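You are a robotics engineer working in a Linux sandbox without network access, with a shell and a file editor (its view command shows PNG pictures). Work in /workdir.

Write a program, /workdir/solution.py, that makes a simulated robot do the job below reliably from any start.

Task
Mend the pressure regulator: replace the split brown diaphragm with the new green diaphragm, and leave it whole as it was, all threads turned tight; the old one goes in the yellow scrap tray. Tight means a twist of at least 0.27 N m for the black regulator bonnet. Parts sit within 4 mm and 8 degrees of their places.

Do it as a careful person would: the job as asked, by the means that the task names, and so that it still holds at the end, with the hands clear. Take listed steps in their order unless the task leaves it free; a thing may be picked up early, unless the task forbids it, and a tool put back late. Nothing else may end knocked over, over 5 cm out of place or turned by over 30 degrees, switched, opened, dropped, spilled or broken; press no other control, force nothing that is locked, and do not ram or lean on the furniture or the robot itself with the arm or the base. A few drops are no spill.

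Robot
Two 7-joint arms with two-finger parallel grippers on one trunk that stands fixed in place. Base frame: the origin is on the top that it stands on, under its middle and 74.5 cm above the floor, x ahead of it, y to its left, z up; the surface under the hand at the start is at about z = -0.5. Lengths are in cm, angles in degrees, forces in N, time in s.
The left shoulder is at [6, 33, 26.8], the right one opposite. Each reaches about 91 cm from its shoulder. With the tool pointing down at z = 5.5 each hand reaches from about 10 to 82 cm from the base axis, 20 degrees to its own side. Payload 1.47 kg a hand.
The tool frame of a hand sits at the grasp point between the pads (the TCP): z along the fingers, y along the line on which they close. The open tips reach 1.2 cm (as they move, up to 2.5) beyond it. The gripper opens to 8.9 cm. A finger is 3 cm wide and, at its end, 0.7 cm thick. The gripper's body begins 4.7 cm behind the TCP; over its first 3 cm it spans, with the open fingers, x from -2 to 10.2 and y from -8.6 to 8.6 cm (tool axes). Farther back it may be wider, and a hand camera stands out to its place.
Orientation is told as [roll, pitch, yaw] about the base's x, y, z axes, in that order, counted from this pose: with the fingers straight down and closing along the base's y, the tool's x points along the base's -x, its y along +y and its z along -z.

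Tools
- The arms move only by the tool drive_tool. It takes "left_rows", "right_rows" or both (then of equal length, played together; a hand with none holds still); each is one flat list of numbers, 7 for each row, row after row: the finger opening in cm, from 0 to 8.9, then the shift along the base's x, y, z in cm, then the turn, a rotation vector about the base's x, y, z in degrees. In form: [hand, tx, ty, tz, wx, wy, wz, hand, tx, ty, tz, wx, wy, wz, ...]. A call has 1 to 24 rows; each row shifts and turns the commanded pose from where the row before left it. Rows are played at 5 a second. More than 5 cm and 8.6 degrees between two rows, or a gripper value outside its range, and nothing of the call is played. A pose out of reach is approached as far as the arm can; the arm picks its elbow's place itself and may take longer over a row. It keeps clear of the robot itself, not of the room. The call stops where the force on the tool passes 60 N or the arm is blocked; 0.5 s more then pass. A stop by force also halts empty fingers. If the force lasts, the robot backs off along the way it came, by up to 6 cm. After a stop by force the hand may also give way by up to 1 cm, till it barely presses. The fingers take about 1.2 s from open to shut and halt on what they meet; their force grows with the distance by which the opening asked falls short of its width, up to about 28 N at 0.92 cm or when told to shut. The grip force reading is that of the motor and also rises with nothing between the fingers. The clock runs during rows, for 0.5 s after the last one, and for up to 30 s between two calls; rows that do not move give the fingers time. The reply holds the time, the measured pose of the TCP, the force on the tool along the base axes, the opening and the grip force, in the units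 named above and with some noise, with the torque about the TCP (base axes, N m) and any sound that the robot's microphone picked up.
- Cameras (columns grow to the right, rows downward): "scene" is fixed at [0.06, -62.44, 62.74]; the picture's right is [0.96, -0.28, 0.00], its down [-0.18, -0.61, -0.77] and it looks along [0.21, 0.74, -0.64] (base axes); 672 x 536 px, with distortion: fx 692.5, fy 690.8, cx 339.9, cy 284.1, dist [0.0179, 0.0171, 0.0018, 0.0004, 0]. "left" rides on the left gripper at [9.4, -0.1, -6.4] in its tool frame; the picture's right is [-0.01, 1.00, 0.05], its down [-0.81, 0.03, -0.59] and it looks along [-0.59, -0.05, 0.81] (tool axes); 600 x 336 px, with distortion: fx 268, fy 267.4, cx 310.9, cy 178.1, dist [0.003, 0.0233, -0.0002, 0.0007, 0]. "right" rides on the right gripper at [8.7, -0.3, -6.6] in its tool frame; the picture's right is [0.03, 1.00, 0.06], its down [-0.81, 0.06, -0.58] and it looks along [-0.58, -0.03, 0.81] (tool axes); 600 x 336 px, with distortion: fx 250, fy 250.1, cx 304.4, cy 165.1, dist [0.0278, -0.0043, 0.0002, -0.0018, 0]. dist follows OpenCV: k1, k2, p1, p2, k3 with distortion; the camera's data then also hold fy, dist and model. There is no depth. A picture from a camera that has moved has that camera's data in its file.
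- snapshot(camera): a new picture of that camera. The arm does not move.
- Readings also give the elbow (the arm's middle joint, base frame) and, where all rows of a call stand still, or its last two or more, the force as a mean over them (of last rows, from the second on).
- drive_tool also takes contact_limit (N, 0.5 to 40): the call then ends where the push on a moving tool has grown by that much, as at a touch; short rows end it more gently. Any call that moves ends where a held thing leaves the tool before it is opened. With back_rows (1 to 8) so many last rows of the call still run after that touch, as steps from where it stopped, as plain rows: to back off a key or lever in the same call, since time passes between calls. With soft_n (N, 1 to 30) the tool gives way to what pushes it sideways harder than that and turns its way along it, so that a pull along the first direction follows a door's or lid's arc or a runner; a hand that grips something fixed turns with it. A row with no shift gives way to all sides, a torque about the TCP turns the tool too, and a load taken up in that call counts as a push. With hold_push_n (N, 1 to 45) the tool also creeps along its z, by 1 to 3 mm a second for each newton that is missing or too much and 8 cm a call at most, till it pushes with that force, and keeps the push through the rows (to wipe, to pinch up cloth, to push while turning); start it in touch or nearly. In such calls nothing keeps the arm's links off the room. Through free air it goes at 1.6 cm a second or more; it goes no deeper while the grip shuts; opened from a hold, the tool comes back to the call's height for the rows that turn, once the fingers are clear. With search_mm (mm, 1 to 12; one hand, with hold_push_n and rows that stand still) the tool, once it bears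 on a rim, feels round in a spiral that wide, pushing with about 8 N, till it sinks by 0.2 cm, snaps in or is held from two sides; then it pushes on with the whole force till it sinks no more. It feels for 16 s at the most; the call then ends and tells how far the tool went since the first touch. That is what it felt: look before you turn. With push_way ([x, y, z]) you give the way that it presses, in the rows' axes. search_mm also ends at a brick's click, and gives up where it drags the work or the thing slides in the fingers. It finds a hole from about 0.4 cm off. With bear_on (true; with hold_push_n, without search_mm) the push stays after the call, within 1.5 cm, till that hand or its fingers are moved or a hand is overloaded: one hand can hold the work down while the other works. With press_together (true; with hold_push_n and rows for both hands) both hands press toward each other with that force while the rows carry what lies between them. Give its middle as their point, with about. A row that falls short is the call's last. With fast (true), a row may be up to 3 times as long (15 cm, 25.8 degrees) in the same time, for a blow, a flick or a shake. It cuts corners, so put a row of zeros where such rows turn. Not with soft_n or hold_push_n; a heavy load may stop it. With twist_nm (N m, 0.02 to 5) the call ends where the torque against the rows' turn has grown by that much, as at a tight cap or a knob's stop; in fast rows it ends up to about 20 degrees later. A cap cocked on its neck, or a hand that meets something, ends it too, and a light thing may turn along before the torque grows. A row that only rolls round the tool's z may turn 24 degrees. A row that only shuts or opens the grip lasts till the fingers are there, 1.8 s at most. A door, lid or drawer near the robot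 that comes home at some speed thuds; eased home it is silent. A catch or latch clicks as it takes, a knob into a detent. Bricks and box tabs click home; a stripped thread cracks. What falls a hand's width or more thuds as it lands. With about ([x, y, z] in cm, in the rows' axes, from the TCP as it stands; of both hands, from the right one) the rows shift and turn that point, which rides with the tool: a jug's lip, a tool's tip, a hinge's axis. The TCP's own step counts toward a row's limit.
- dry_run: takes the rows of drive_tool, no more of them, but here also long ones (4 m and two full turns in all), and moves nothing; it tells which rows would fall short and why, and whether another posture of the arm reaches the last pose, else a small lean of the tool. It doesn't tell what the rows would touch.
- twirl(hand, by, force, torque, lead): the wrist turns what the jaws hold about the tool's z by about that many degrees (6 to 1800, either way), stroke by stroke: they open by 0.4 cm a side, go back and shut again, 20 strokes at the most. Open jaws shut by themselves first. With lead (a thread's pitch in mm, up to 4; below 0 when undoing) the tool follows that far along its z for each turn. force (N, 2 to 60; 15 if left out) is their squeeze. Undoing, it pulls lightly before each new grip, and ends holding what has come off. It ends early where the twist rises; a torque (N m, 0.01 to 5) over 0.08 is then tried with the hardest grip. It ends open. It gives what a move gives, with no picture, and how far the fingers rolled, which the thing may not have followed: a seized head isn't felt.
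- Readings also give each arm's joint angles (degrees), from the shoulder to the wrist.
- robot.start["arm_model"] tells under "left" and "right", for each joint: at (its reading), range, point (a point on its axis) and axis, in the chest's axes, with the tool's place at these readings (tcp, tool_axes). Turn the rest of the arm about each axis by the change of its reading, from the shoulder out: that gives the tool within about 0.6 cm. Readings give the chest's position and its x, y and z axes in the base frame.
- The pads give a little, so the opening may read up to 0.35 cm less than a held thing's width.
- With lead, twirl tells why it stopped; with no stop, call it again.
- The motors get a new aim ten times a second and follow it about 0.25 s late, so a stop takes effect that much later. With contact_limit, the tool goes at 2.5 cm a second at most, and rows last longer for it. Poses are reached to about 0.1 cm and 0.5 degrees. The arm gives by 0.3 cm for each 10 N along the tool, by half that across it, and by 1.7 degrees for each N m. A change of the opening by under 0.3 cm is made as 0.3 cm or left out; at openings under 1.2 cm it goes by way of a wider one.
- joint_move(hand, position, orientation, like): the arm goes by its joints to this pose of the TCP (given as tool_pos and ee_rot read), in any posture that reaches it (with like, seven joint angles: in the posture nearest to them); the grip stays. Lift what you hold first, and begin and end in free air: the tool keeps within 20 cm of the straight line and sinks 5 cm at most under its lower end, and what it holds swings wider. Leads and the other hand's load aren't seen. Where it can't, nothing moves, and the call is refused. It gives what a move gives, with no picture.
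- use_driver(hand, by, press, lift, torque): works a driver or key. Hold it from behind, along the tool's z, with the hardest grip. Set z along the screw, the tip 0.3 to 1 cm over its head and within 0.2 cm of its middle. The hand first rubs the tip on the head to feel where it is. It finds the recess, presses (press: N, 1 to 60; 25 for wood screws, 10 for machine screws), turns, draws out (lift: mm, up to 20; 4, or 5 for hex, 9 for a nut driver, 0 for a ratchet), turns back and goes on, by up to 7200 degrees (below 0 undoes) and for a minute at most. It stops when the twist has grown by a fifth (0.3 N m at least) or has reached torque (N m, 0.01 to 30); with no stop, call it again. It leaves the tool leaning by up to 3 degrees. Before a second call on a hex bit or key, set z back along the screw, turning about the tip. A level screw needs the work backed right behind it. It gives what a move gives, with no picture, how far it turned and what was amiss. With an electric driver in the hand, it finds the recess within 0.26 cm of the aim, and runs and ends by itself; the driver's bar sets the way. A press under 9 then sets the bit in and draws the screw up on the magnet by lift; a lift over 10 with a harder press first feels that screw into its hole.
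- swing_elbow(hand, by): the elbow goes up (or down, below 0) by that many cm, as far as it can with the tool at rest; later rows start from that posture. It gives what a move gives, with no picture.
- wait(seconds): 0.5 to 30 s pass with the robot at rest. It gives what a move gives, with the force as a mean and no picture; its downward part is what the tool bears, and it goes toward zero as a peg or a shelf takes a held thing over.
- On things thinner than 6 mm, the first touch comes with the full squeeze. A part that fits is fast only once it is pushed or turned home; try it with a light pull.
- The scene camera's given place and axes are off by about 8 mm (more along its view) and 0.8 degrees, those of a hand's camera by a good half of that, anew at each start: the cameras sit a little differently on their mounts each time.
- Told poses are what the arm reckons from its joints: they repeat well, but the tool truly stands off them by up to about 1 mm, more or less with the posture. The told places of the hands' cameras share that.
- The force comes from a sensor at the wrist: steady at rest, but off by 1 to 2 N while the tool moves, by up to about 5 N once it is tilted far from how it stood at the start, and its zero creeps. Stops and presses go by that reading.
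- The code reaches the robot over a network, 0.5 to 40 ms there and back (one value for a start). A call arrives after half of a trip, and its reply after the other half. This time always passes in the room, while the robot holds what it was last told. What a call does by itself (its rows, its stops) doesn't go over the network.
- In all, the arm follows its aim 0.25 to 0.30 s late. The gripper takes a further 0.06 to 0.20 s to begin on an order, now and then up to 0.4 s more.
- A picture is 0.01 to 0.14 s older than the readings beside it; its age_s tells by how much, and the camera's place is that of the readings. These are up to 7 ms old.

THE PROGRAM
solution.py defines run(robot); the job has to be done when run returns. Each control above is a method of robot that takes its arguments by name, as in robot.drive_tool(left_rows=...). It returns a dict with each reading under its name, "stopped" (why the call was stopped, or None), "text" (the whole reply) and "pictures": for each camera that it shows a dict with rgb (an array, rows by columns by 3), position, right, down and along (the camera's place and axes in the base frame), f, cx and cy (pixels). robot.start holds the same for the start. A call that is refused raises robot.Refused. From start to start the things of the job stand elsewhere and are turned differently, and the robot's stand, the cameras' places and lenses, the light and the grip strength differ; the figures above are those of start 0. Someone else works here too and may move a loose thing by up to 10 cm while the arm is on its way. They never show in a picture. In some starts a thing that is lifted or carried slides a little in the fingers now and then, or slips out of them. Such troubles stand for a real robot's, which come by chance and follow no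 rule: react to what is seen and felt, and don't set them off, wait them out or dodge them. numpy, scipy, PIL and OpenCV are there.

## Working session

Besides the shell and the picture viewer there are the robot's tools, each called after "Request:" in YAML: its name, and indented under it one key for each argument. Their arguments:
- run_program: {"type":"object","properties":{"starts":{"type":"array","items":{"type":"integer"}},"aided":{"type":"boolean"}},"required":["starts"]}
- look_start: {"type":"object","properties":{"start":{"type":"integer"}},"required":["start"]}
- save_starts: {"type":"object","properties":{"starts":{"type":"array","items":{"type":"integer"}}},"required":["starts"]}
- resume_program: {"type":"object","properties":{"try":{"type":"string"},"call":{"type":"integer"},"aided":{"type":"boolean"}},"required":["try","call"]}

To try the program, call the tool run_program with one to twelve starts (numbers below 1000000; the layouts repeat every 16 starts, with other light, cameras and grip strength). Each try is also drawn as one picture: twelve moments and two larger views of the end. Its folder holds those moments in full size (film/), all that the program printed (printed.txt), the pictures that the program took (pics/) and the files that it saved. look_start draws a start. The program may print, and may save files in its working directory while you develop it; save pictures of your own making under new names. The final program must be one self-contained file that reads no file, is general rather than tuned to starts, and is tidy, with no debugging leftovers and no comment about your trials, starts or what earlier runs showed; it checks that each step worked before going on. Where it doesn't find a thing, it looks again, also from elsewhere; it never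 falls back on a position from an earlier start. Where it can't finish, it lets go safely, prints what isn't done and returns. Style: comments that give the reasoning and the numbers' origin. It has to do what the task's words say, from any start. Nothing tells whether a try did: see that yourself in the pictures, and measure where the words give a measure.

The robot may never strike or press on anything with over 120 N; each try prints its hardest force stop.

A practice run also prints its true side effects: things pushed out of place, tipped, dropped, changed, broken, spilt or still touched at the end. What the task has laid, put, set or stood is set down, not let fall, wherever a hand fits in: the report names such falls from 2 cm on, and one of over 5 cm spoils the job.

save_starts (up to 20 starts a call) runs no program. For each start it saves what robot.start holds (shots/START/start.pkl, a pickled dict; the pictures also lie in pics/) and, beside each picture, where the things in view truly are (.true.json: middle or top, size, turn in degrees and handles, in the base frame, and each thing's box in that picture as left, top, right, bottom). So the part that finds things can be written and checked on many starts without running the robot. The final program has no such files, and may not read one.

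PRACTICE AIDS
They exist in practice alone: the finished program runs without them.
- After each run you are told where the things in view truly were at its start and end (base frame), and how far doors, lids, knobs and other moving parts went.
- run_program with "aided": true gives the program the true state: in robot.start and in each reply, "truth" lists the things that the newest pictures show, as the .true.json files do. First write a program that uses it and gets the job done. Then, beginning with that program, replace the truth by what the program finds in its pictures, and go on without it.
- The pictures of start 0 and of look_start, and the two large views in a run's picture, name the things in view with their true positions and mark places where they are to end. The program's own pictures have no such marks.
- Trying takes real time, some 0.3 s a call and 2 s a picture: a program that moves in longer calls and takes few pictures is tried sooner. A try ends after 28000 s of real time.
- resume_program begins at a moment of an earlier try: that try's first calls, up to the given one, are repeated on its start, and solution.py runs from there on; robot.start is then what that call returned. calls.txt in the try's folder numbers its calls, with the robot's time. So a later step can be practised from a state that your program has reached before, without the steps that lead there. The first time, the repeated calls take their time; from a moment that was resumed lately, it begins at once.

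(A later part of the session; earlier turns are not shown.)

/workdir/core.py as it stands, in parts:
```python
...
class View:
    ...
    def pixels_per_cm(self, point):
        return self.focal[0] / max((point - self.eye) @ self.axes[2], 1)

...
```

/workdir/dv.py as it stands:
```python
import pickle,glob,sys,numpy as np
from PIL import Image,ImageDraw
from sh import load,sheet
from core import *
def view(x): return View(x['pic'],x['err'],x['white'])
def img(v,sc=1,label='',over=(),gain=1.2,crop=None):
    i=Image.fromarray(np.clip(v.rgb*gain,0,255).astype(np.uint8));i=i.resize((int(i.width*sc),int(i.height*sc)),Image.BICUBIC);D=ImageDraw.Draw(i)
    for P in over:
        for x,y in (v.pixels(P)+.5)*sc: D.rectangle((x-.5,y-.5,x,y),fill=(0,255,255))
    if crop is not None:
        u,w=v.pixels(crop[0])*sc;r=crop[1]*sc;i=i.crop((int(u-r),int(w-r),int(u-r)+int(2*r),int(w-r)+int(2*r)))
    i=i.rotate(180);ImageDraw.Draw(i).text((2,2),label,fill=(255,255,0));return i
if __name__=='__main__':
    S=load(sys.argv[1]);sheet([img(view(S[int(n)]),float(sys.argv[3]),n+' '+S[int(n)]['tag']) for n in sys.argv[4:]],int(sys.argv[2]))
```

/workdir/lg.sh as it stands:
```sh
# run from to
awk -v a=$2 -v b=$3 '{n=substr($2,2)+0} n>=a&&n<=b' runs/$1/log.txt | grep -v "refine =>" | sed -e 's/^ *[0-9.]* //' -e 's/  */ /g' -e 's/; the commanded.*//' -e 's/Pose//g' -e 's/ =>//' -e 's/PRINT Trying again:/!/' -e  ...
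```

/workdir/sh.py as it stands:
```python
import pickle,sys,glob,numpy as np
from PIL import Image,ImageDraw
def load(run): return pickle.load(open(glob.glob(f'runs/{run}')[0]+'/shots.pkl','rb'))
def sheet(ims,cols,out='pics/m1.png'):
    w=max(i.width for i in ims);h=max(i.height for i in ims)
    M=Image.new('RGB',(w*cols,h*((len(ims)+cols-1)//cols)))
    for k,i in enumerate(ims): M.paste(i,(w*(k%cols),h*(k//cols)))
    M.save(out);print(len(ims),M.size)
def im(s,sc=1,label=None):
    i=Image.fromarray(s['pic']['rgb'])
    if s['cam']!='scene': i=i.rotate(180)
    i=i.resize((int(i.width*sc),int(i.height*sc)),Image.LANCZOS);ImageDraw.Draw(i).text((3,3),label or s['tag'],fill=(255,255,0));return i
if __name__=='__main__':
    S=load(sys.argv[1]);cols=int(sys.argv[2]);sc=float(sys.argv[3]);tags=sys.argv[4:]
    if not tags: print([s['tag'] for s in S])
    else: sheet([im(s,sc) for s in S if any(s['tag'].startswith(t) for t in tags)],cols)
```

```bash
cd /workdir && cat > lastv.py <<'E'
from dv import *
ims=[]
for a in sys.argv[2:]:
    r,k=a.split(':');S=load(r)
    for x in [x for x in S if 'inspect:'+k+'/' in x['tag']][-2:]:
        t=x['T'][k];v=view(x);c=np.array(t['centre']);rad=9*v.pixels_per_cm(c)
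        ims.append(img(v,150/rad,'%s t%s'%(r[9:],t['tilt']),crop=(c,rad),gain=1.4))
sheet(ims,int(sys.argv[1]))
E
python lastv.py 4 "025_start29:new diaphragm" "025_start30:old diaphragm" "025_start33:old diaphragm" "025_start37:old diaphragm" "025_start39:spring" "025_start47:bonnet"; sh lg.sh 025_start30 300 400 | grep -v locate | head -14; sh lg.sh 025_start37 346 492 | grep -v "fit_any" | tail -6;  sh lg.sh 025_start39 308 500 | grep -v "fit_any"
```

```text
12 (1200, 900)
#300 INJECT <old diaphragm> ([24.2 0.39 18.73] t0 h0)
#300 ! drop old diaphragm
#318 find_tray [21.79 -7.13 -0.1 ] 77.91 [5.69 3.95]
#319 scrap <old diaphragm>
#320 best_grasp (St([25.1 -0.37 2.87] y30 p-35) 3.83 5.43 3.28 ([ 0.13 -0. -1.84] t102 h-180))
#330 ! stopped in row 3 (right hand): CONTACT
#349 find_tray [21.79 -7.13 -0.1 ] 77.91 [5.69 3.95]
#350 scrap <old diaphragm>
#351 best_grasp (St([26.05 0.15 2.74] y29 p0) 3.83 4.53 3.28 ([ 0.09 0. -1.31] t137 h180))
#359 ! stopped in row 3 (right hand): CONTACT
#377 find_tray [21.79 -7.13 -0.1 ] 77.91 [5.69 3.95]
#378 scrap <old diaphragm>
#379 best_grasp (St([25.45 -0.23 2.84] y30 p-25) 3.83 5.43 3.28 ([ 0.12 0. -1.62] t112 h180))
#388 ! stopped in row 3 (right hand): CONTACT
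#492 park
#492 PRINT Stopped: there is no room to set the old diaphragm down. Not in place or not tight: old diaphragm, new diaphragm, slip ring, spring, spring
#492 withdraw
#492 park
#492 PRINT The hand could not be drawn back: there is no room to set the old diaphragm down.
#492 END cpu 45.81 pics 73 dry 112
#308 INJECT <old diaphragm> ([33.33 -0.22 18.75] t0 h0)
#308 ! drop old diaphragm
#319 locate <old diaphragm> (0.08 ([35.49 0.59 -1.35] t131 h-177)) (V41 V42) true [37.9 1. 1.2] -0.30 137
#319 inspect <old diaphragm> impossible
#381 locate <old diaphragm> (0.62 ([37.97 0.94 1.41] t137 h-167)) (V47 V48) true [37.9 1. 1.2] -0.30 137
#394 find_tray [30.25 -1. 0.32] 90.00 [5.5 3.75]
#395 scrap <old diaphragm>
#396 best_grasp (St([37.6 0.86 2.69] y13 p-12) 3.81 5.41 3.26 ([ 0.11 0. -1.33] t125 h180))
#417 take <old diaphragm> gap 3.65 N 9.10 w 3.81 F [1. 0.7 1.8] [ 13. 20. 33. 136. -46. 23. -108.]
#417 park
#421 > stopped in row 2 (right hand): the held thing left the tool
#421 ! stopped in row 2 (right hand): the held thing left the tool
#421 park
#432 check_hold <old diaphragm> N 1.50 ([ 0.11 0. -1.33] t125 h180) ([ 24.06 -11.05 12.82] t59 h141) true [ 23.3 -10.4 13.4] 11.60 66
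#434 touch True St([ 24.92 -11.77 2.33] y-39 p66) goal [ 24.91 -11.74 0.77] F [0.3 0. 0.2] gap 3.07 J [ 17. 27. -3. 138. 49. 76. -169.]
#448 locate <old diaphragm> (0.76 ([ 24.97 -11.39 -0.05] t0 h0)) (V53 V54) true [ 25. -11.4 0.7] -0.10 0
#455 find_tray [30.25 -1. 0.32] 0.00 [3.75 5. ]
#456 scrap <old diaphragm>
#457 best_grasp (St([ 24.97 -11.39 3.06] y-11 p0) 1.14 2.74 0.26 ([ 0. 0. -3.11] t0 h0))
#468 take <old diaphragm> gap 1.16 N 25.10 w 1.14 F [ 0.1 0.3 -0.3] [ 69. -8. -22. 166. -9. 23. -114.]
#475 find_tray [30.12 -1.03 0.32] 4.40 [3.87 5.45]
#482 check_hold <old diaphragm> N 25.10 ([ 0. 0. -3.11] t0 h0) ([30.14 -1.03 10.21] t0 h-157) true [30.1 -1. 11. ] 10.20 0
#484 touch True St([30.13 -1. 3.46] y23 p0) goal [30.12 -1.03 1.94] F [-0.2 -0.2 0.3] gap 1.13 J [ 74. 10. -20. 143. 7. 28. -155.]
#495 locate <old diaphragm> (0.63 ([30.11 -1.03 0.33] t0 h0)) (V60 V61) true [30.1 -1. 1.1] 0.30 0
```

View /workdir/pics/m1.png

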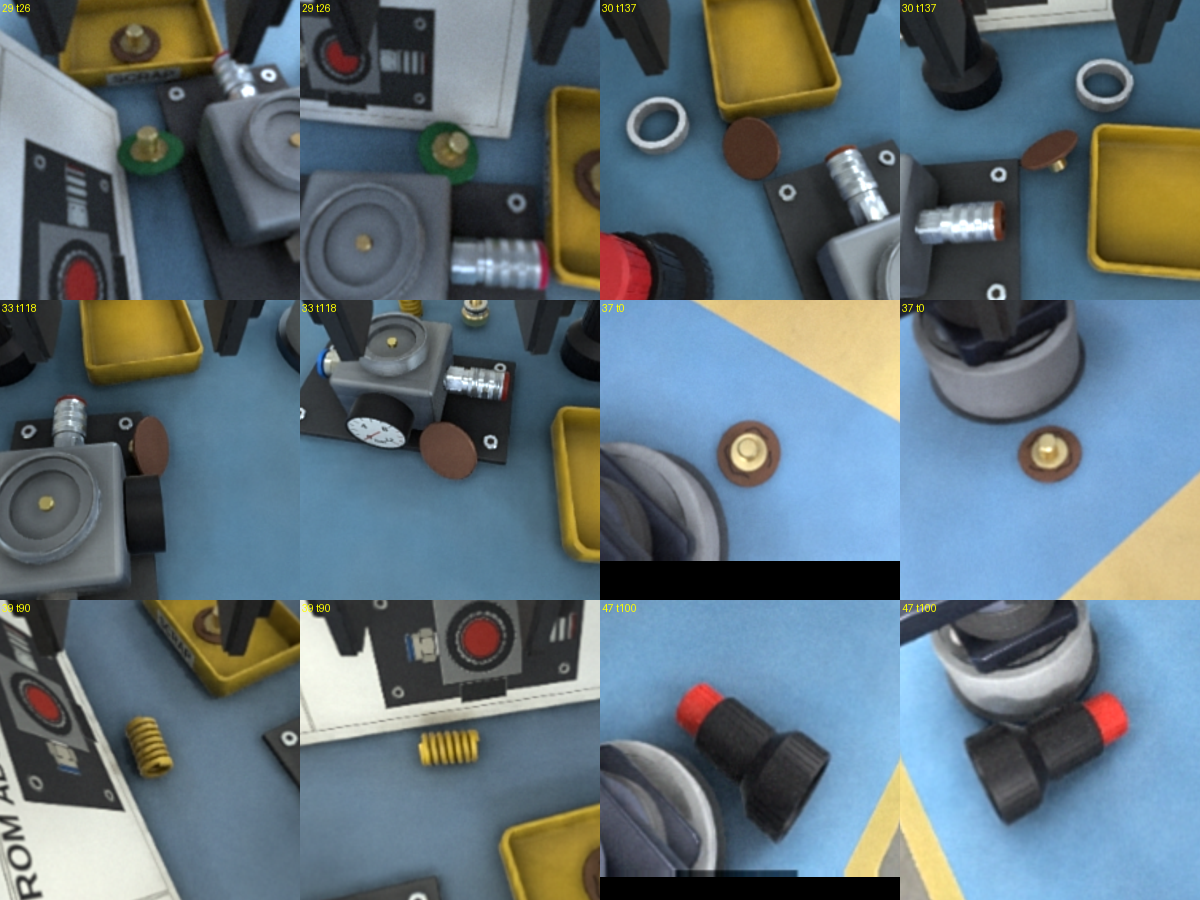

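```bash
cd /workdir && ls && wc -l c1_see.py c2_arm.py c3_job.py && cat build.sh && cat c1_see.py
```

```text
aided1.py
build.sh
c1_see.py
c2_arm.py
c3_job.py
cal.pkl
chaos.py
core.py
cv.py
debug.py
dev.py
dv.py
e1.py
e2.py
e3.py
e4.py
e5.py
e6.py
ed.py
ev.py
fallen.pkl
held.pkl
lastv.py
lay.py
lg.sh
lib0.py
lib1.py
mk.py
mk2.py
mont.py
pairs.pkl
pics
probe.py
runs
sh.py
shots
solution.py
start0
t1.py
t10.py
t11.py
t12.py
t13.py
t14.py
t15.py
t16.py
t17.py
t2.py
t3.py
t4.py
t5.py
t6.py
t7.py
t8.py
t9.py
tf.py
th.py
tp.py
tv.py
v.py
vis0.py
  472 c1_see.py
  188 c2_arm.py
  836 c3_job.py
 1496 total
cat c1_see.py c2_arm.py c3_job.py > core.py
cat core.py "$@" > solution.py
python -c "import solution"
"""Replace the diaphragm of a pressure regulator.

The regulator is a stack of round parts on one upright axis: diaphragm, slip
ring, spring, spring seat with its thrust bearing, and the screwed bonnet with
its red cap. One arm takes the stack down onto the mat, lays the old diaphragm
in the tray and builds the stack up again on the new one.

Each step is chosen from where the parts were last seen, so a part that slips or
is moved by someone is simply found again and dealt with from where it lies.

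Lengths are in cm, angles in degrees, forces in N and twists in N m.
"""
from collections import namedtuple
from contextlib import suppress
from functools import cached_property
from itertools import product

import cv2
import numpy as np
from scipy import ndimage
from scipy.optimize import least_squares, minimize
from scipy.spatial import Delaunay, cKDTree
from scipy.spatial.transform import Rotation

UP = np.array([0.0, 0.0, 1.0])


class Snag(Exception):
    """A step did not work out. After another look it may be tried again."""


def unit(v):
    return v / np.linalg.norm(v, axis=-1, keepdims=True)


def wrap(angle):
    return (angle + 180) % 360 - 180


def sin(angle):
    return np.sin(np.radians(angle))


def cos(angle):
    return np.cos(np.radians(angle))


def heading(v):
    return np.degrees(np.arctan2(v[1], v[0]))


def tilt(axis):
    return np.degrees(np.arccos(np.clip(axis[2], -1, 1)))


def direction(towards, tilted=90):
    return np.array([sin(tilted) * cos(towards), sin(tilted) * sin(towards), cos(tilted)])


def apart(a, b):
    """Distance as seen from above."""
    return np.linalg.norm(np.asarray(a)[..., :2] - np.asarray(b)[..., :2], axis=-1)


def at_height(point, z):
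    return np.array([point[0], point[1], z], float)


def frame(axis, towards=(0.6, 0.7, 0.3)):
    """Rows x, y, z of a frame with z along the axis and x on the side of `towards`."""
    y = unit(np.cross(axis, towards) + 1e-9)
    return np.array([np.cross(y, axis), y, axis])


def circle(radius, z, spacing):
    angles = np.linspace(0, 360, int(2 * np.pi * radius / spacing) + 4, endpoint=False)
    return np.c_[radius * cos(angles), radius * sin(angles), np.full(len(angles), z)]


def block(x, y, z, spacing=0.4):
    """Points that fill the box with these three ranges."""
    axes = [np.linspace(a, b, int((b - a) / spacing) + 2) for a, b in (x, y, z)]
    return np.stack(np.meshgrid(*axes), -1).reshape(-1, 3)


# ------------------------------------------------------------------ pictures

# Colours as regions of a = ln(R/G), b = ln(G/B), which shadows leave alone. With
# the white balanced, (a, b) is near (1.05, 0.15) for the cap, (-0.75, 0.35) for
# the green rubber, (0.3, 0.3) for the brown, (0.2, 1.05) for spring and tray and
# (0.1, 0.4) for brass. The limits lie about half way to grey.
COLOURS = {
    "red": lambda a, b: (a > 0.55) & (b < 0.7 * a),
    "green": lambda a, b: (a < -0.25) & (b - a > 0.55) & (b > 0),
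    "brown": lambda a, b: (a > 0.13) & (a < 0.7) & (a > 0.55 * b) & (b > 0.05),
    "yellow": lambda a, b: (b > 0.55) & (abs(a - 0.18 * b) < 0.2),
    "brass": lambda a, b: (b > 0.17) & (b < 1.2) & (abs(a - 0.2 * b) < 0.15),
    "grey": lambda a, b: (abs(a - 0.03) < 0.14) & (abs(b - 0.06) < 0.2),
    "black": lambda a, b: (abs(a) < 0.2) & (abs(b) < 0.2),
}


class View:
    """One picture, freed of distortion, and the camera that took it."""

    def __init__(self, picture, error=np.zeros(6), white=np.ones(3)):
        self.focal = np.array([picture["f"], picture.get("fy", picture["f"])], float)
        self.centre = np.array([picture["cx"], picture["cy"]], float)
        self.size = np.array(picture["rgb"].shape[1::-1])
        lens = np.vstack([np.c_[np.diag(self.focal), self.centre], UP])
        maps = cv2.initUndistortRectifyMap(
            lens, np.array(picture.get("dist", np.zeros(5)), float), None, lens,
            tuple(self.size), cv2.CV_32FC1)
        self.rgb = cv2.remap(np.float32(picture["rgb"] / white), *maps, cv2.INTER_LINEAR,
                             borderMode=cv2.BORDER_REPLICATE)
        self.told_eye = np.array(picture["position"], float)
        self.told_axes = np.array([picture[k] for k in ("right", "down", "along")], float)
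        self.correct(error)
        self.masks = {}

    def correct(self, error):
        """Allow for the camera's mounting error: a shift and a turn in its own axes."""
        self.eye = self.told_eye + error[:3] @ self.told_axes
        self.axes = Rotation.from_rotvec(error[3:], degrees=True).as_matrix() @ self.told_axes
        return self

    def pixels(self, points):
        q = (points - self.eye) @ self.axes.T
        return q[..., :2] / np.maximum(q[..., 2:], 0.1) * self.focal + self.centre

    def shows(self, points, margin=0):
        px = self.pixels(points)
        return ((px >= margin) & (px <= self.size - 1 - margin)).all(-1)

    def rays(self, px):
        return unit((px - self.centre) / self.focal @ self.axes[:2] + self.axes[2])

    def on_level(self, px, z):
        ray = self.rays(px)
        return self.eye + ray * (z - self.eye[2]) / ray[..., 2:]

    def pixels_per_cm(self, point):
        return self.focal[0] / max((point - self.eye) @ self.axes[2], 1)

    def sample(self, image, points):
        """The image's values where the points fall; 0 outside of it."""
        return ndimage.map_coordinates(
            image, np.moveaxis(self.pixels(points)[..., ::-1], -1, 0), order=1)

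    @cached_property
    def hues(self):
        """The two log ratios that COLOURS is made of; the 3 calms the grain of black."""
        r, g, b = cv2.split(np.log(cv2.GaussianBlur(self.rgb, (0, 0), 0.8) + 3))
        return r - g, g - b

    @cached_property
    def pale(self):
        """Clearly lighter than the surroundings, which tells white and steel from black."""
        grey = np.uint8(self.rgb.mean(2).clip(0, 255))
        return grey > 1.15 * cv2.medianBlur(grey, 41) + 4

    @cached_property
    def dark(self):
        return self.rgb[..., 1] < 0.6 * self.rgb.mean()

    def mask(self, colour):
        if colour not in self.masks:
            shade = self.pale if colour == "grey" else self.dark if colour == "black" else True
            self.masks[colour] = COLOURS[colour](*self.hues) & shade
        return self.masks[colour]

    def blobs(self, colour):
        """(middle, length, breadth), in pixels, of each patch of this colour."""
        mask = cv2.morphologyEx(np.uint8(self.mask(colour)), cv2.MORPH_CLOSE, np.ones((3, 3)))
        rims, family = cv2.findContours(mask, cv2.RETR_CCOMP, cv2.CHAIN_APPROX_SIMPLE)
        boxes = [cv2.minAreaRect(rim) for i, rim in enumerate(rims) if family[0, i, 3] < 0]
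        return [(np.array(middle), max(sides) + 1, min(sides) + 1)
                for middle, sides, _ in boxes if min(sides) >= 2]

    @cached_property
    def edges(self):
        """Edges as complex numbers: the angle is twice the gradient's, so that light on
        dark and dark on light count alike, and the size is near 1 on any edge that
        stands out of the grain, whatever the light."""
        image = cv2.GaussianBlur(self.rgb, (0, 0), 0.7)
        grey = image.mean(2, keepdims=True)
        image = grey + 2 * (image - grey)  # a change of colour says more than one of shade
        slope = cv2.Sobel(image, cv2.CV_32F, 1, 0) + 1j * cv2.Sobel(image, cv2.CV_32F, 0, 1)
        power = np.float32((abs(slope) ** 2).sum(2))
        strongest = cv2.dilate(power, np.ones((5, 5)))
        return np.complex64((slope ** 2).sum(2) / (strongest + 6 * np.median(power) + 1))

    @cached_property
    def soft_edges(self):
        """Blurred edges, which draw in an outline from a few pixels off."""
        return 2 * ndimage.gaussian_filter(self.edges, 1.8)

    def trace(self, points, tangents):
        """For each point of an outline, the weight that makes an edge along it count +1."""
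        along = (self.pixels(points + 0.01 * tangents) - self.pixels(points)) @ [1, 1j]
        weights = -np.conj(along ** 2) / (abs(along) + 1e-12)
        return weights / abs(weights).sum()

    def match(self, points, tangents):
        """Roughly the share of an outline that lies on edges; near 0 on clutter."""
        return float((self.sample(self.edges, points) * self.trace(points, tangents)).real.sum())

    def slide(self, points, tangents, reach, soft=False):
        """The shift in pixels, up to `reach` each way, that suits an outline best, and its match."""
        reach = int(reach) + 1
        edges = np.pad(self.soft_edges if soft else self.edges, 2 * reach)
        shown = self.shows(points, -reach)
        total = np.zeros((2 * reach + 1,) * 2, np.complex64)
        for (u, v), weight in zip(np.int32(self.pixels(points[shown]).round()),
                                  np.complex64(self.trace(points, tangents)[shown])):
            total += weight * edges[v + reach:v + 3 * reach + 1, u + reach:u + 3 * reach + 1]
        row, column = np.unravel_index(total.real.argmax(), total.shape)
        return np.array([column, row]) - reach, float(total.real.max())


def crossing(views, pixels, near):
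    """The point nearest to one ray from each view; `near` settles what they leave open."""
    left, right = 1e-3 * np.eye(3), 1e-3 * near
    for view, px in zip(views, pixels):
        across = np.eye(3) - np.outer(view.rays(px), view.rays(px))
        left, right = left + across, right + across @ view.eye
    return np.linalg.solve(left, right)


# --------------------------------------------------------------------- parts

# A part's pose is the middle of its underside and the direction of its axis.
Pose = namedtuple("Pose", "foot axis")

# The parts' forms, measured in close pictures of a regulator whose cap tops out at 12.8 cm.
# All lengths scale with that height.
#   tiers       (top, lower radius, upper radius) from the foot up
#   bore        radius of the hole through it
#   paints      each tier's colour, where it has a telling one
#   patch       the colour that it is spotted by, that colour's height on it, and its size
#   seat        height of its foot above the table when it is in its place
#   grips       (width, opening to ask, lowest, highest): where the pads may hold it, the first
#               from above, the last when it has fallen over. 0.9 under the width is the full
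#               squeeze; there is less of it where the jaws would bite on a narrower cap or
#               bearing if the part slid down, and where they would fold up the rubber.
#   rests       the tilts at which it lies still on a flat top
#   good_match  between what the part matches by in plain view and what clutter reaches
Form = namedtuple("Form", "tiers bore paints patch seat grips rests good_match")
DIAPHRAGM = Form(
    tiers=[(0.25, 1.83, 1.83), (0.35, 1.02, 1.02), (1.45, 0.55, 0.55)], bore=0,
    paints=["green", "brass", "brass"], patch=("green", 0.25, 3.6), seat=5.3,
    grips=[(1.1, 0.25, 0.6, 1.5), (3.68, 3.15, 0, 0.25)], rests=(0, 137, 180), good_match=0.42)
FORMS = {
    "old diaphragm": DIAPHRAGM._replace(
        paints=["brown", "brass", "brass"], patch=("brown", 0.25, 3.6)),
    "new diaphragm": DIAPHRAGM,
    "slip ring": Form(
        tiers=[(1.05, 1.82, 1.82)], bore=1.44,
        paints=["grey"], patch=("grey", 0.7, 3.6), seat=5.5,
        grips=[(3.68, 2.75, 0.4, 1.0)], rests=(0, 90), good_match=0.5),
    "spring": Form(
        tiers=[(3.2, 0.92, 0.92)], bore=0.61,
        paints=["yellow"], patch=("yellow", 1.6, 3.0), seat=5.65,
        grips=[(1.92, 1.0, 1.65, 3.3), (1.92, 1.0, 1.4, 2.6)], rests=(0, 90), good_match=0.45),
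    "spring seat": Form(
        tiers=[(0.65, 0.55, 0.55), (1.35, 1.12, 1.12), (1.62, 0.92, 0.92), (1.88, 0.92, 0.92),
               (2.15, 0.92, 0.92), (3.4, 0.35, 0.35)], bore=0,
        paints=["brass", "brass", None, None, None, "brass"], patch=("brass", 1.6, 2.3), seat=8.4,
        grips=[(2.24, 1.84, 0.7, 1.4)], rests=(0, 49, 103), good_match=0.3),
    "bonnet": Form(
        tiers=[(2.0, 2.45, 2.45), (2.9, 2.45, 1.74), (6.3, 1.74, 1.74), (8.12, 1.35, 1.35)], bore=0,
        paints=["black", "black", "black", "red"], patch=("red", 7.3, 2.9), seat=4.7,
        grips=[(3.5, 2.75, 3.9, 6.3)], rests=(0, 99), good_match=0.42),
}
# The cap on its own. Its edge is chamfered, so the outline ends just under its top.
CAP = Form(tiers=[(1.8, 1.35, 1.35)], bore=0, paints=["red"], patch=("red", 1.0, 2.9), seat=11.02,
           grips=[], rests=(0,), good_match=0.65)


def best_of(fits):
    """Of (match, pose) pairs, the one that matches best."""
    return max(fits, key=lambda fit: fit[0])


class Part:
    """A solid of revolution, and where it was last seen."""

    def __init__(self, name, form, scale):
        self.name, self.paints, self.colour = name, form.paints, form.patch[0]
        self.rests, self.good_match = form.rests, form.good_match
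        tiers = scale * np.array(form.tiers)
        self.tiers = np.c_[np.r_[0, tiers[:-1, 0]], tiers]
        self.height, self.radius = tiers[-1, 0], tiers[:, 1].max()
        self.bore, self.seat = scale * form.bore, scale * form.seat
        self.patch_height, self.patch_size = scale * np.array(form.patch[1:])
        self.grips = scale * np.array(form.grips)
        self.profile = self.tiers[:, :2].ravel(), self.tiers[:, 2:].ravel()
        rims = set(zip(*self.profile))
        if self.bore:
            rims |= {(0, self.bore), (self.height, self.bore)}
        self.rims = np.vstack([circle(r, z, 0.2) for z, r in sorted(rims)])
        self.tier_rims = [np.vstack([circle(lower, bottom, 0.3), circle(upper, top, 0.3)])
                          for bottom, top, lower, upper in self.tiers]
        self.pose = None

    def middle(self, pose=None):
        foot, axis = pose or self.pose
        return foot + axis * self.height / 2

    def around(self, middle, axis):
        """The pose with this middle. Either end of a plain tube serves as its foot."""
        if self.bore and axis[2] < 0:
            axis = -axis
        return Pose(middle - axis * self.height / 2, axis)

    def surface(self, pose):
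        heights = np.linspace(0, self.height, int(self.height / 0.4) + 2)
        rings = [circle(np.interp(z, *self.profile), z, 0.4) for z in heights]
        return pose.foot + np.vstack(rings + [self.rims]) @ frame(pose.axis)

    def outline(self, pose, view):
        """Points on the rims and flanks that the camera sees, with their tangents."""
        axes = frame(pose.axis, view.eye - pose.foot)
        eye = axes @ (view.eye - pose.foot)
        points, tangents = [self.rims], [unit(np.cross(UP, self.rims))]
        for bottom, top, lower, upper in self.tiers:
            slope = (upper - lower) / (top - bottom)
            x = (lower + slope * (eye[2] - bottom)) / max(eye[0], 1e-6)  # where sight grazes it
            if abs(x) < 1:
                z = np.arange(bottom + 0.1, top, 0.2)
                r = lower + slope * (z - bottom)
                for y in np.sqrt(1 - x * x) * np.array([1, -1]):
                    points.append(np.c_[r * x, r * y, z])
                    tangents.append(np.tile([slope * x, slope * y, 1], (len(z), 1)))
        points, tangents = np.vstack(points), np.vstack(tangents)
        steps = np.geomspace(0.08, self.height + 2 * self.radius, 28)[:, None]
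        sight = points[:, None] + unit(eye - points)[:, None] * steps
        r = np.hypot(sight[..., 0], sight[..., 1])
        hidden = ((r > self.bore) & (r < np.interp(sight[..., 2], *self.profile, 0, 0) - 0.01)).any(1)
        return pose.foot + points[~hidden] @ axes, tangents[~hidden] @ axes

    def match(self, pose, view):
        """How well the picture shows the part in this pose, by its edges and its colours."""
        edges, colours = view.match(*self.outline(pose, view)), self.overlap(pose, view)[1]
        return np.sqrt(max(edges, 0) * max(colours, 0))

    def overlap(self, pose, view, reach=0):
        """The shift in pixels, up to `reach` each way, at which the part's painted silhouette
        covers its colours in the picture best, and how well: 1 is all of them and no more."""
        middle, axes = self.middle(pose), frame(pose.axis)
        margin = int(0.5 * view.pixels_per_cm(middle)) + 1
        half = int(margin * (2.3 * np.hypot(self.radius, self.height / 2) + 1))

        def draw(canvas, points, value):
            px = view.pixels(pose.foot + points @ axes) - view.pixels(middle) + half
            return cv2.fillConvexPoly(canvas, cv2.convexHull(np.int32(px.round())), value)

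        canvas = np.zeros((2 * half + 1,) * 2, np.uint8)
        from_eye = abs(self.tiers[:, :2].mean(1) - (view.eye - pose.foot) @ pose.axis)
        for k in np.argsort(-from_eye):
            draw(canvas, self.tier_rims[k], 1 + self.paints.index(self.paints[k]))
        around = np.float32(cv2.dilate(canvas, np.ones((3, 3)), iterations=margin) > 0)
        if self.bore:
            mouths = [draw(0 * canvas, circle(self.bore, z, 0.3), 1) for z in (0, self.height)]
            canvas[np.logical_and(*mouths)] = 0
        agreement = 1  # over the colours, a geometric mean by area: none of them may be missing
        for colour in filter(None, set(self.paints)):
            drawn = np.float32(canvas == 1 + self.paints.index(colour))
            seen = cv2.getRectSubPix(np.uint8(view.mask(colour)), (2 * (half + int(reach)) + 1,) * 2,
                                     tuple(view.pixels(middle)), patchType=cv2.CV_32F)
            shared = cv2.matchTemplate(seen, drawn, cv2.TM_CCORR)
            total = drawn.sum() + cv2.matchTemplate(seen, around, cv2.TM_CCORR)
            agreement *= np.maximum(2 * shared / (total + 1), 0.01) ** drawn[canvas > 0].mean()
        _, best, _, where = cv2.minMaxLoc(agreement)
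        return np.array(where) - int(reach), best

    def slide(self, pose, views, reach, by="edges"):
        """Shift a pose by up to `reach` to where it fits best in each view, going by
        "edges", "soft edges" or "colours"."""
        middle, pixels = self.middle(pose), []
        for view in views:
            span = reach * view.pixels_per_cm(middle)
            shift, _ = (self.overlap(pose, view, span) if by == "colours" else
                        view.slide(*self.outline(pose, view), span, by == "soft edges"))
            pixels.append(view.pixels(middle) + shift)
        if len(views) == 1:
            return self.around(views[0].on_level(pixels[0], middle[2]), pose.axis)
        return self.around(crossing(views, pixels, middle), pose.axis)

    def refine(self, pose, views, shifts=np.eye(3), turns=np.zeros((0, 3))):
        """Fit a nearly right pose to a fraction of a pixel, moving it along `shifts` and about
        `turns` only. Returns the match in the poorest view, and the pose."""
        turns = turns / max(self.radius, self.height / 2)
        for soft in (True, False, False) if len(turns) else (False, False):
            middle = self.middle(pose)
            outlines = [self.outline(pose, view) for view in views]
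            weights = [view.trace(*outline) for view, outline in zip(views, outlines)]

            def motion(x):
                return x[:len(shifts)] @ shifts, cv2.Rodrigues(x[len(shifts):] @ turns)[0]

            def misfit(x):
                shift, turn = motion(x)
                return -sum(
                    (weight @ view.sample(view.soft_edges if soft else view.edges,
                                          (points - middle) @ turn.T + middle + shift)).real
                    for view, (points, _), weight in zip(views, outlines, weights))

            count = len(shifts) + len(turns)
            simplex = np.eye(count + 1, count, -1) * (0.2 if soft else 0.08)
            best = minimize(misfit, simplex[0], method="Nelder-Mead",
                            options={"initial_simplex": simplex, "xatol": 0.005, "fatol": 0.002})
            shift, turn = motion(best.x)
            pose = self.around(middle + shift, turn @ pose.axis)
        return min(self.match(pose, view) for view in views), pose

    def fit_any_way_up(self, patch, views):
        """The best match and pose for a part whose coloured patch is near this point. Its
        colours tell the rough pose, even on shiny metal; its edges tell the exact one."""
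        def overlap(pose):
            return np.mean([self.overlap(pose, view)[1] for view in views])

        axes = [direction(towards, tilted) for tilted in range(0, 91 if self.bore else 181, 18)
                for towards in np.linspace(0, 360, int(20 * sin(tilted)) + 1, endpoint=False)]
        poses = [self.slide(Pose(patch - axis * self.patch_height, axis), views, 1.6, "colours")
                 for axis in axes]
        guesses = poses[:1]  # upright, and the best few that differ by 30 degrees or more
        for pose in sorted(poses, key=overlap, reverse=True):
            if len(guesses) < 7 and all(pose.axis @ guess.axis < cos(30) for guess in guesses[1:]):
                guesses.append(pose)
        fits = [self.refine(self.slide(pose, views, 0.3), views, turns=frame(pose.axis)[:2])
                for pose in guesses]
        return max(fits, key=lambda fit: fit[0] + overlap(fit[1]))

    def locate(self, pose, views):
        """The best match and pose for a part that is thought to be within 1.5 cm of this one."""
        starts = [self.slide(pose, views, 1.5),
                  self.slide(self.slide(pose, views, 1.5, "colours"), views, 0.3)]
        match, fitted = self.refine(best_of(self.refine(start, views) for start in starts)[1],
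                                    views, turns=frame(pose.axis)[:2])
        if match < self.good_match + 0.17 or tilt(fitted.axis) > 10:
            patch = pose.foot + pose.axis * self.patch_height
            match, fitted = best_of([(match, fitted), self.fit_any_way_up(patch, views)])
        # The tilt is the least sure thing about a fit, so one that the part can rest at
        # is taken wherever it suits the pictures nearly as well.
        rest = min(self.rests, key=lambda rest: abs(tilt(fitted.axis) - rest))
        resting = self.around(self.middle(fitted), direction(heading(fitted.axis), rest))
        resting = self.refine(self.slide(resting, views, 0.3), views, turns=UP[None])
        return resting if resting[0] > 0.88 * match else (match, fitted)

    def leads(self, views, heights, slack):
        """Places where patches of this part's colour and size line up between the views,
        to within `slack`, best agreed first."""
        sightings = []
        for i, view in enumerate(views):
            for (px, length, breadth), z in product(view.blobs(self.colour), heights):
                point = view.on_level(px, z)
                size = self.patch_size * view.pixels_per_cm(point)
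                if 0.5 * size < length < 1.9 * size and breadth > 0.12 * size:
                    sightings.append((i, point, view.rays(px)))
        if not sightings:
            return []
        source, points, rays = map(np.array, zip(*sightings))
        votes = -1e-3 * points[:, 2]  # of equals the lowest: things lie on the table
        for i in set(source):
            misses = np.cross((points - views[i].eye)[:, None], np.unique(rays[source == i], axis=0))
            votes += np.exp(-(misses ** 2).sum(-1).min(1) / slack ** 2)
        leads = []
        for k in np.argsort(-votes):
            if all(np.linalg.norm(np.cross(lead - points[k], rays[k])) > 1.5 for _, lead in leads):
                leads.append((votes[k], points[k]))
        return leads
```

```bash
cd /workdir && cat c2_arm.py
```

```text
# ----------------------------------------------------------------------- arms

BASES = {"left": np.array([6.0, 33.0, 0.0]), "right": np.array([6.0, -33.0, 0.0])}
WIDE_OPEN = 8.9
EYE = (-9, 0, 6.5)  # about where the camera sits, in the axes of a Stance
# The wrist's twist is counted from where the camera is on the side of the arm's own base.
# The last joint ends 5 degrees short of that either way; this range keeps well off it.
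TWISTS = range(30, 331, 15)
# With the fingertips on the table, the camera meets it beyond the first of these
# pitches, and the box opposite the camera beyond the second.
LOWEST_PITCH, HIGHEST_PITCH = -35, 66


def fingertip(opening):
    """How far the tips reach beyond the TCP: they swing on 5.5 cm links, from 1.2 wide
    open to 2.5 at an opening of 1.8."""
    return np.sqrt(5.5 ** 2 - (opening / 2 - 0.9) ** 2) - 3.0


class Stance(namedtuple("Stance", "position yaw pitch", defaults=[0])):
    """A pose of the hand. In its own axes the fingers point along -z and close along y,
    and the camera stands out towards -x."""

    @property
    def rotation(self):
        return Rotation.from_euler("yz", [self.pitch, self.yaw], degrees=True)

    def shifted(self, shift):
        return self._replace(position=self.position + shift)

    def at_height(self, z):
        return self._replace(position=at_height(self.position, z))

    def spheres(self, opening):
        """Centres and radii of balls that fill the hand, as measured in side views of it."""
        tip, pad = -fingertip(opening), opening / 2
        half = [(x, pad + 0.35, tip + z, 0.45) for x in (-1.1, 0, 1.1) for z in (0.45, 1.2)]
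        half += [(x, pad + 0.7, tip + z, 0.8) for x in (-0.8, 0.8) for z in (2.3, 3.5)]
        half += [(0, pad + 1.8, tip + 5.2, 1.9), (0, pad + 2.8, tip + 7.2, 2.2),
                 (0, 2.8, 7.2, 2.8), (0, 1.5, 11, 4.6)]
        balls = np.vstack([half, np.array(half) * [1, -1, 1, 1], (0, 0, 7.2, 3),
                           (0, 0, 17, 6), (0, 0, 25, 7.5),  # wrist
                           (-9.8, 0, 7.2, 2.7), (-6.3, 0, 10, 2),  # camera and its bracket
                           (4.6, 0, 9.2, 2.5), (4.6, 0, 11.4, 2.5)])  # the box opposite
        return self.position + self.rotation.apply(balls[:, :3]), balls[:, 3]


class Arm:
    """One arm with its gripper and camera."""

    def __init__(self, robot, side):
        self.robot, self.side, self.base = robot, side, BASES[side]
        self.sign = 1 if side == "right" else -1  # the two are mirror images
        self.opening = WIDE_OPEN
        self.camera_error = np.zeros(6)
        self.white = None
        self.read(robot.start)

    def read(self, reply):
        position, self.angles, self.force, self.torque, self.gap, self.joints = (
            np.array(reply[f"{self.side}_{name}"], float) for name in
            ("tool_pos", "ee_rot", "wrist_force", "wrist_torque", "finger_gap", "joint angles"))
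        self.stance = Stance(position, self.angles[2], self.angles[1])
        # Empty fingers that stand apart read 0.2 N at most; even bent rubber gives over 1 N.
        self.gripping = reply[f"{self.side}_gripper_force"] > 0.6

    def look(self):
        picture = self.robot.snapshot(camera=self.side)["pictures"][self.side]
        if self.white is None:  # the fingers are a neutral black, and always in view
            view = View(picture)
            on_fingers = block((-1, 0.5), (-1, 1), (-0.5, 1.5))
            on_fingers[:, 1] = np.copysign(self.gap / 2 + 0.3, on_fingers[:, 1])
            on_fingers = self.stance.position + self.stance.rotation.apply(on_fingers)
            u, v = np.int32(view.pixels(on_fingers).clip(0, view.size - 1)).T
            black = np.median(cv2.blur(view.rgb, (5, 5))[v, u], axis=0) + 3
            self.white = black / black.mean()
        return View(picture, self.camera_error, self.white)

    def bearing(self, point):
        return heading(point - self.base)

    def twist(self, stance):
        return self.sign * (self.bearing(stance.position) - stance.yaw) % 360

    def stance_at(self, point, twist, pitch=0):
        point = np.array(point, float)
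        return Stance(point, self.bearing(point) - self.sign * twist, pitch)

    def way(self, start, goal, step, turn_step=8.4):
        """Stances from start to goal, turning the way round that the wrist allows."""
        shift, tip = goal.position - start.position, goal.pitch - start.pitch
        turn = (wrap(self.bearing(goal.position) - self.bearing(start.position))
                - self.sign * (self.twist(goal) - self.twist(start)))
        count = int(max(np.linalg.norm(shift) / step, np.hypot(turn, tip) / turn_step)) + 1
        return [Stance(start.position + k * shift, start.yaw + k * turn, start.pitch + k * tip)
                for k in np.linspace(0, 1, count + 1)]

    def rows(self, stances):
        """Rows through these stances. The first starts from the measured pose, so that it
        makes up for what the arm is off by."""
        position = self.stance.position
        rotation = Rotation.from_euler("xyz", self.angles, degrees=True)
        rows = []
        for stance in stances:
            turn = (stance.rotation * rotation.inv()).as_rotvec(degrees=True)
            rows.append([self.opening, *(stance.position - position), *turn])
            position, rotation = stance.position, stance.rotation
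        return rows

    def play(self, rows, **limits):
        """Play rows; returns why they stopped early, or None."""
        for first in range(0, len(rows), 24):
            flat = np.ravel(rows[first:first + 24]).astype(float).tolist()
            reply = self.robot.drive_tool(**{f"{self.side}_rows": flat}, **limits)
            self.read(reply)
            if reply["stopped"]:
                return reply["stopped"]
        return None

    def reaches(self, route):
        stances = [stance for start, goal in zip([self.stance] + route, route)
                   for stance in self.way(start, goal, 30, 75)[1:]]
        try:
            reply = self.robot.dry_run(**{f"{self.side}_rows": np.ravel(self.rows(stances)).tolist()})
        except self.robot.Refused:
            return False
        return "fall short" not in reply["text"]

    def move(self, goal, step=3.0, **limits):
        """Go through free air to a stance."""
        stopped = self.play(self.rows(self.way(self.stance, goal, step, 7.5)[1:]), **limits)
        if stopped or np.linalg.norm(self.stance.position - goal.position) > 0.6:
            raise Snag(stopped or "the arm fell short")

    def settle(self, goal):
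        """Go to a stance close by, to within 0.25 mm; one move alone leaves up to 1 mm."""
        for _ in range(4):
            self.move(goal, 0.5)
            if apart(self.stance.position, goal.position) < 0.025:
                break

    def touch(self, goal):
        """Creep towards a stance and tell whether something was met. A stop takes 0.3 s,
        which at this pace is 2 mm, or 6 N more."""
        rows = self.rows(self.way(self.stance, goal, 0.14)[1:])
        return bool(self.play(rows, contact_limit=2.5))

    def nudge(self, up=0.0, turn=0.0):
        """One small step, then two rows at rest, over which force and torque are averaged."""
        still = [self.opening, 0, 0, 0, 0, 0, 0]
        self.play([[self.opening, 0, 0, up, 0, 0, turn], still, still])

    def roll(self, angle, step=24, **limits):
        """Turn the upright hand about its own axis, anticlockwise as seen from above."""
        count = int(np.ceil(abs(angle) / step))
        return self.play([[self.opening, 0, 0, 0, 0, 0, angle / count]] * count, **limits)

    def set_opening(self, opening):
        self.opening = opening
        self.play([[opening, 0, 0, 0, 0, 0, 0]])

    def raise_elbow(self):
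        """Over many moves the elbow sags sideways, which shows in the third joint."""
        if abs(sin(self.joints[2])) > sin(30):
            with suppress(self.robot.Refused):
                self.read(self.robot.swing_elbow(hand=self.side, by=30))

    def swing_to(self, goal):
        """Go high through free air into the plain posture: elbow up, and all links in one
        upright plane. It leaves every joint the most room."""
        upper, fore = 29.77, 35.12  # shoulder to elbow to wrist, from the arm model
        wrist = goal.position + goal.rotation.apply(24.7 * UP)
        out, up = apart(wrist, self.base) - 7.6, wrist[2] - 26.8
        span = np.clip(np.hypot(out, up), fore - upper + 1, fore + upper - 1)
        elbow, lift = np.degrees(np.arccos([(upper ** 2 + fore ** 2 - span ** 2) / (2 * upper * fore),
                                            (upper ** 2 + span ** 2 - fore ** 2) / (2 * upper * span)]))
        shoulder = heading((up, out)) - lift - 10.2  # 10.2 and 22.9: the links are cranked
        like = [self.sign * self.bearing(goal.position), shoulder, 0, 202.9 - elbow, 0,
                elbow - 22.9 - shoulder, self.twist(goal) - 180]
        try:
            self.read(self.robot.joint_move(
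                hand=self.side, position=goal.position.tolist(),
                orientation=[0.0, float(goal.pitch), float(wrap(goal.yaw))],
                like=[float(angle) for angle in like]))
        except self.robot.Refused:
            self.move(goal)
```

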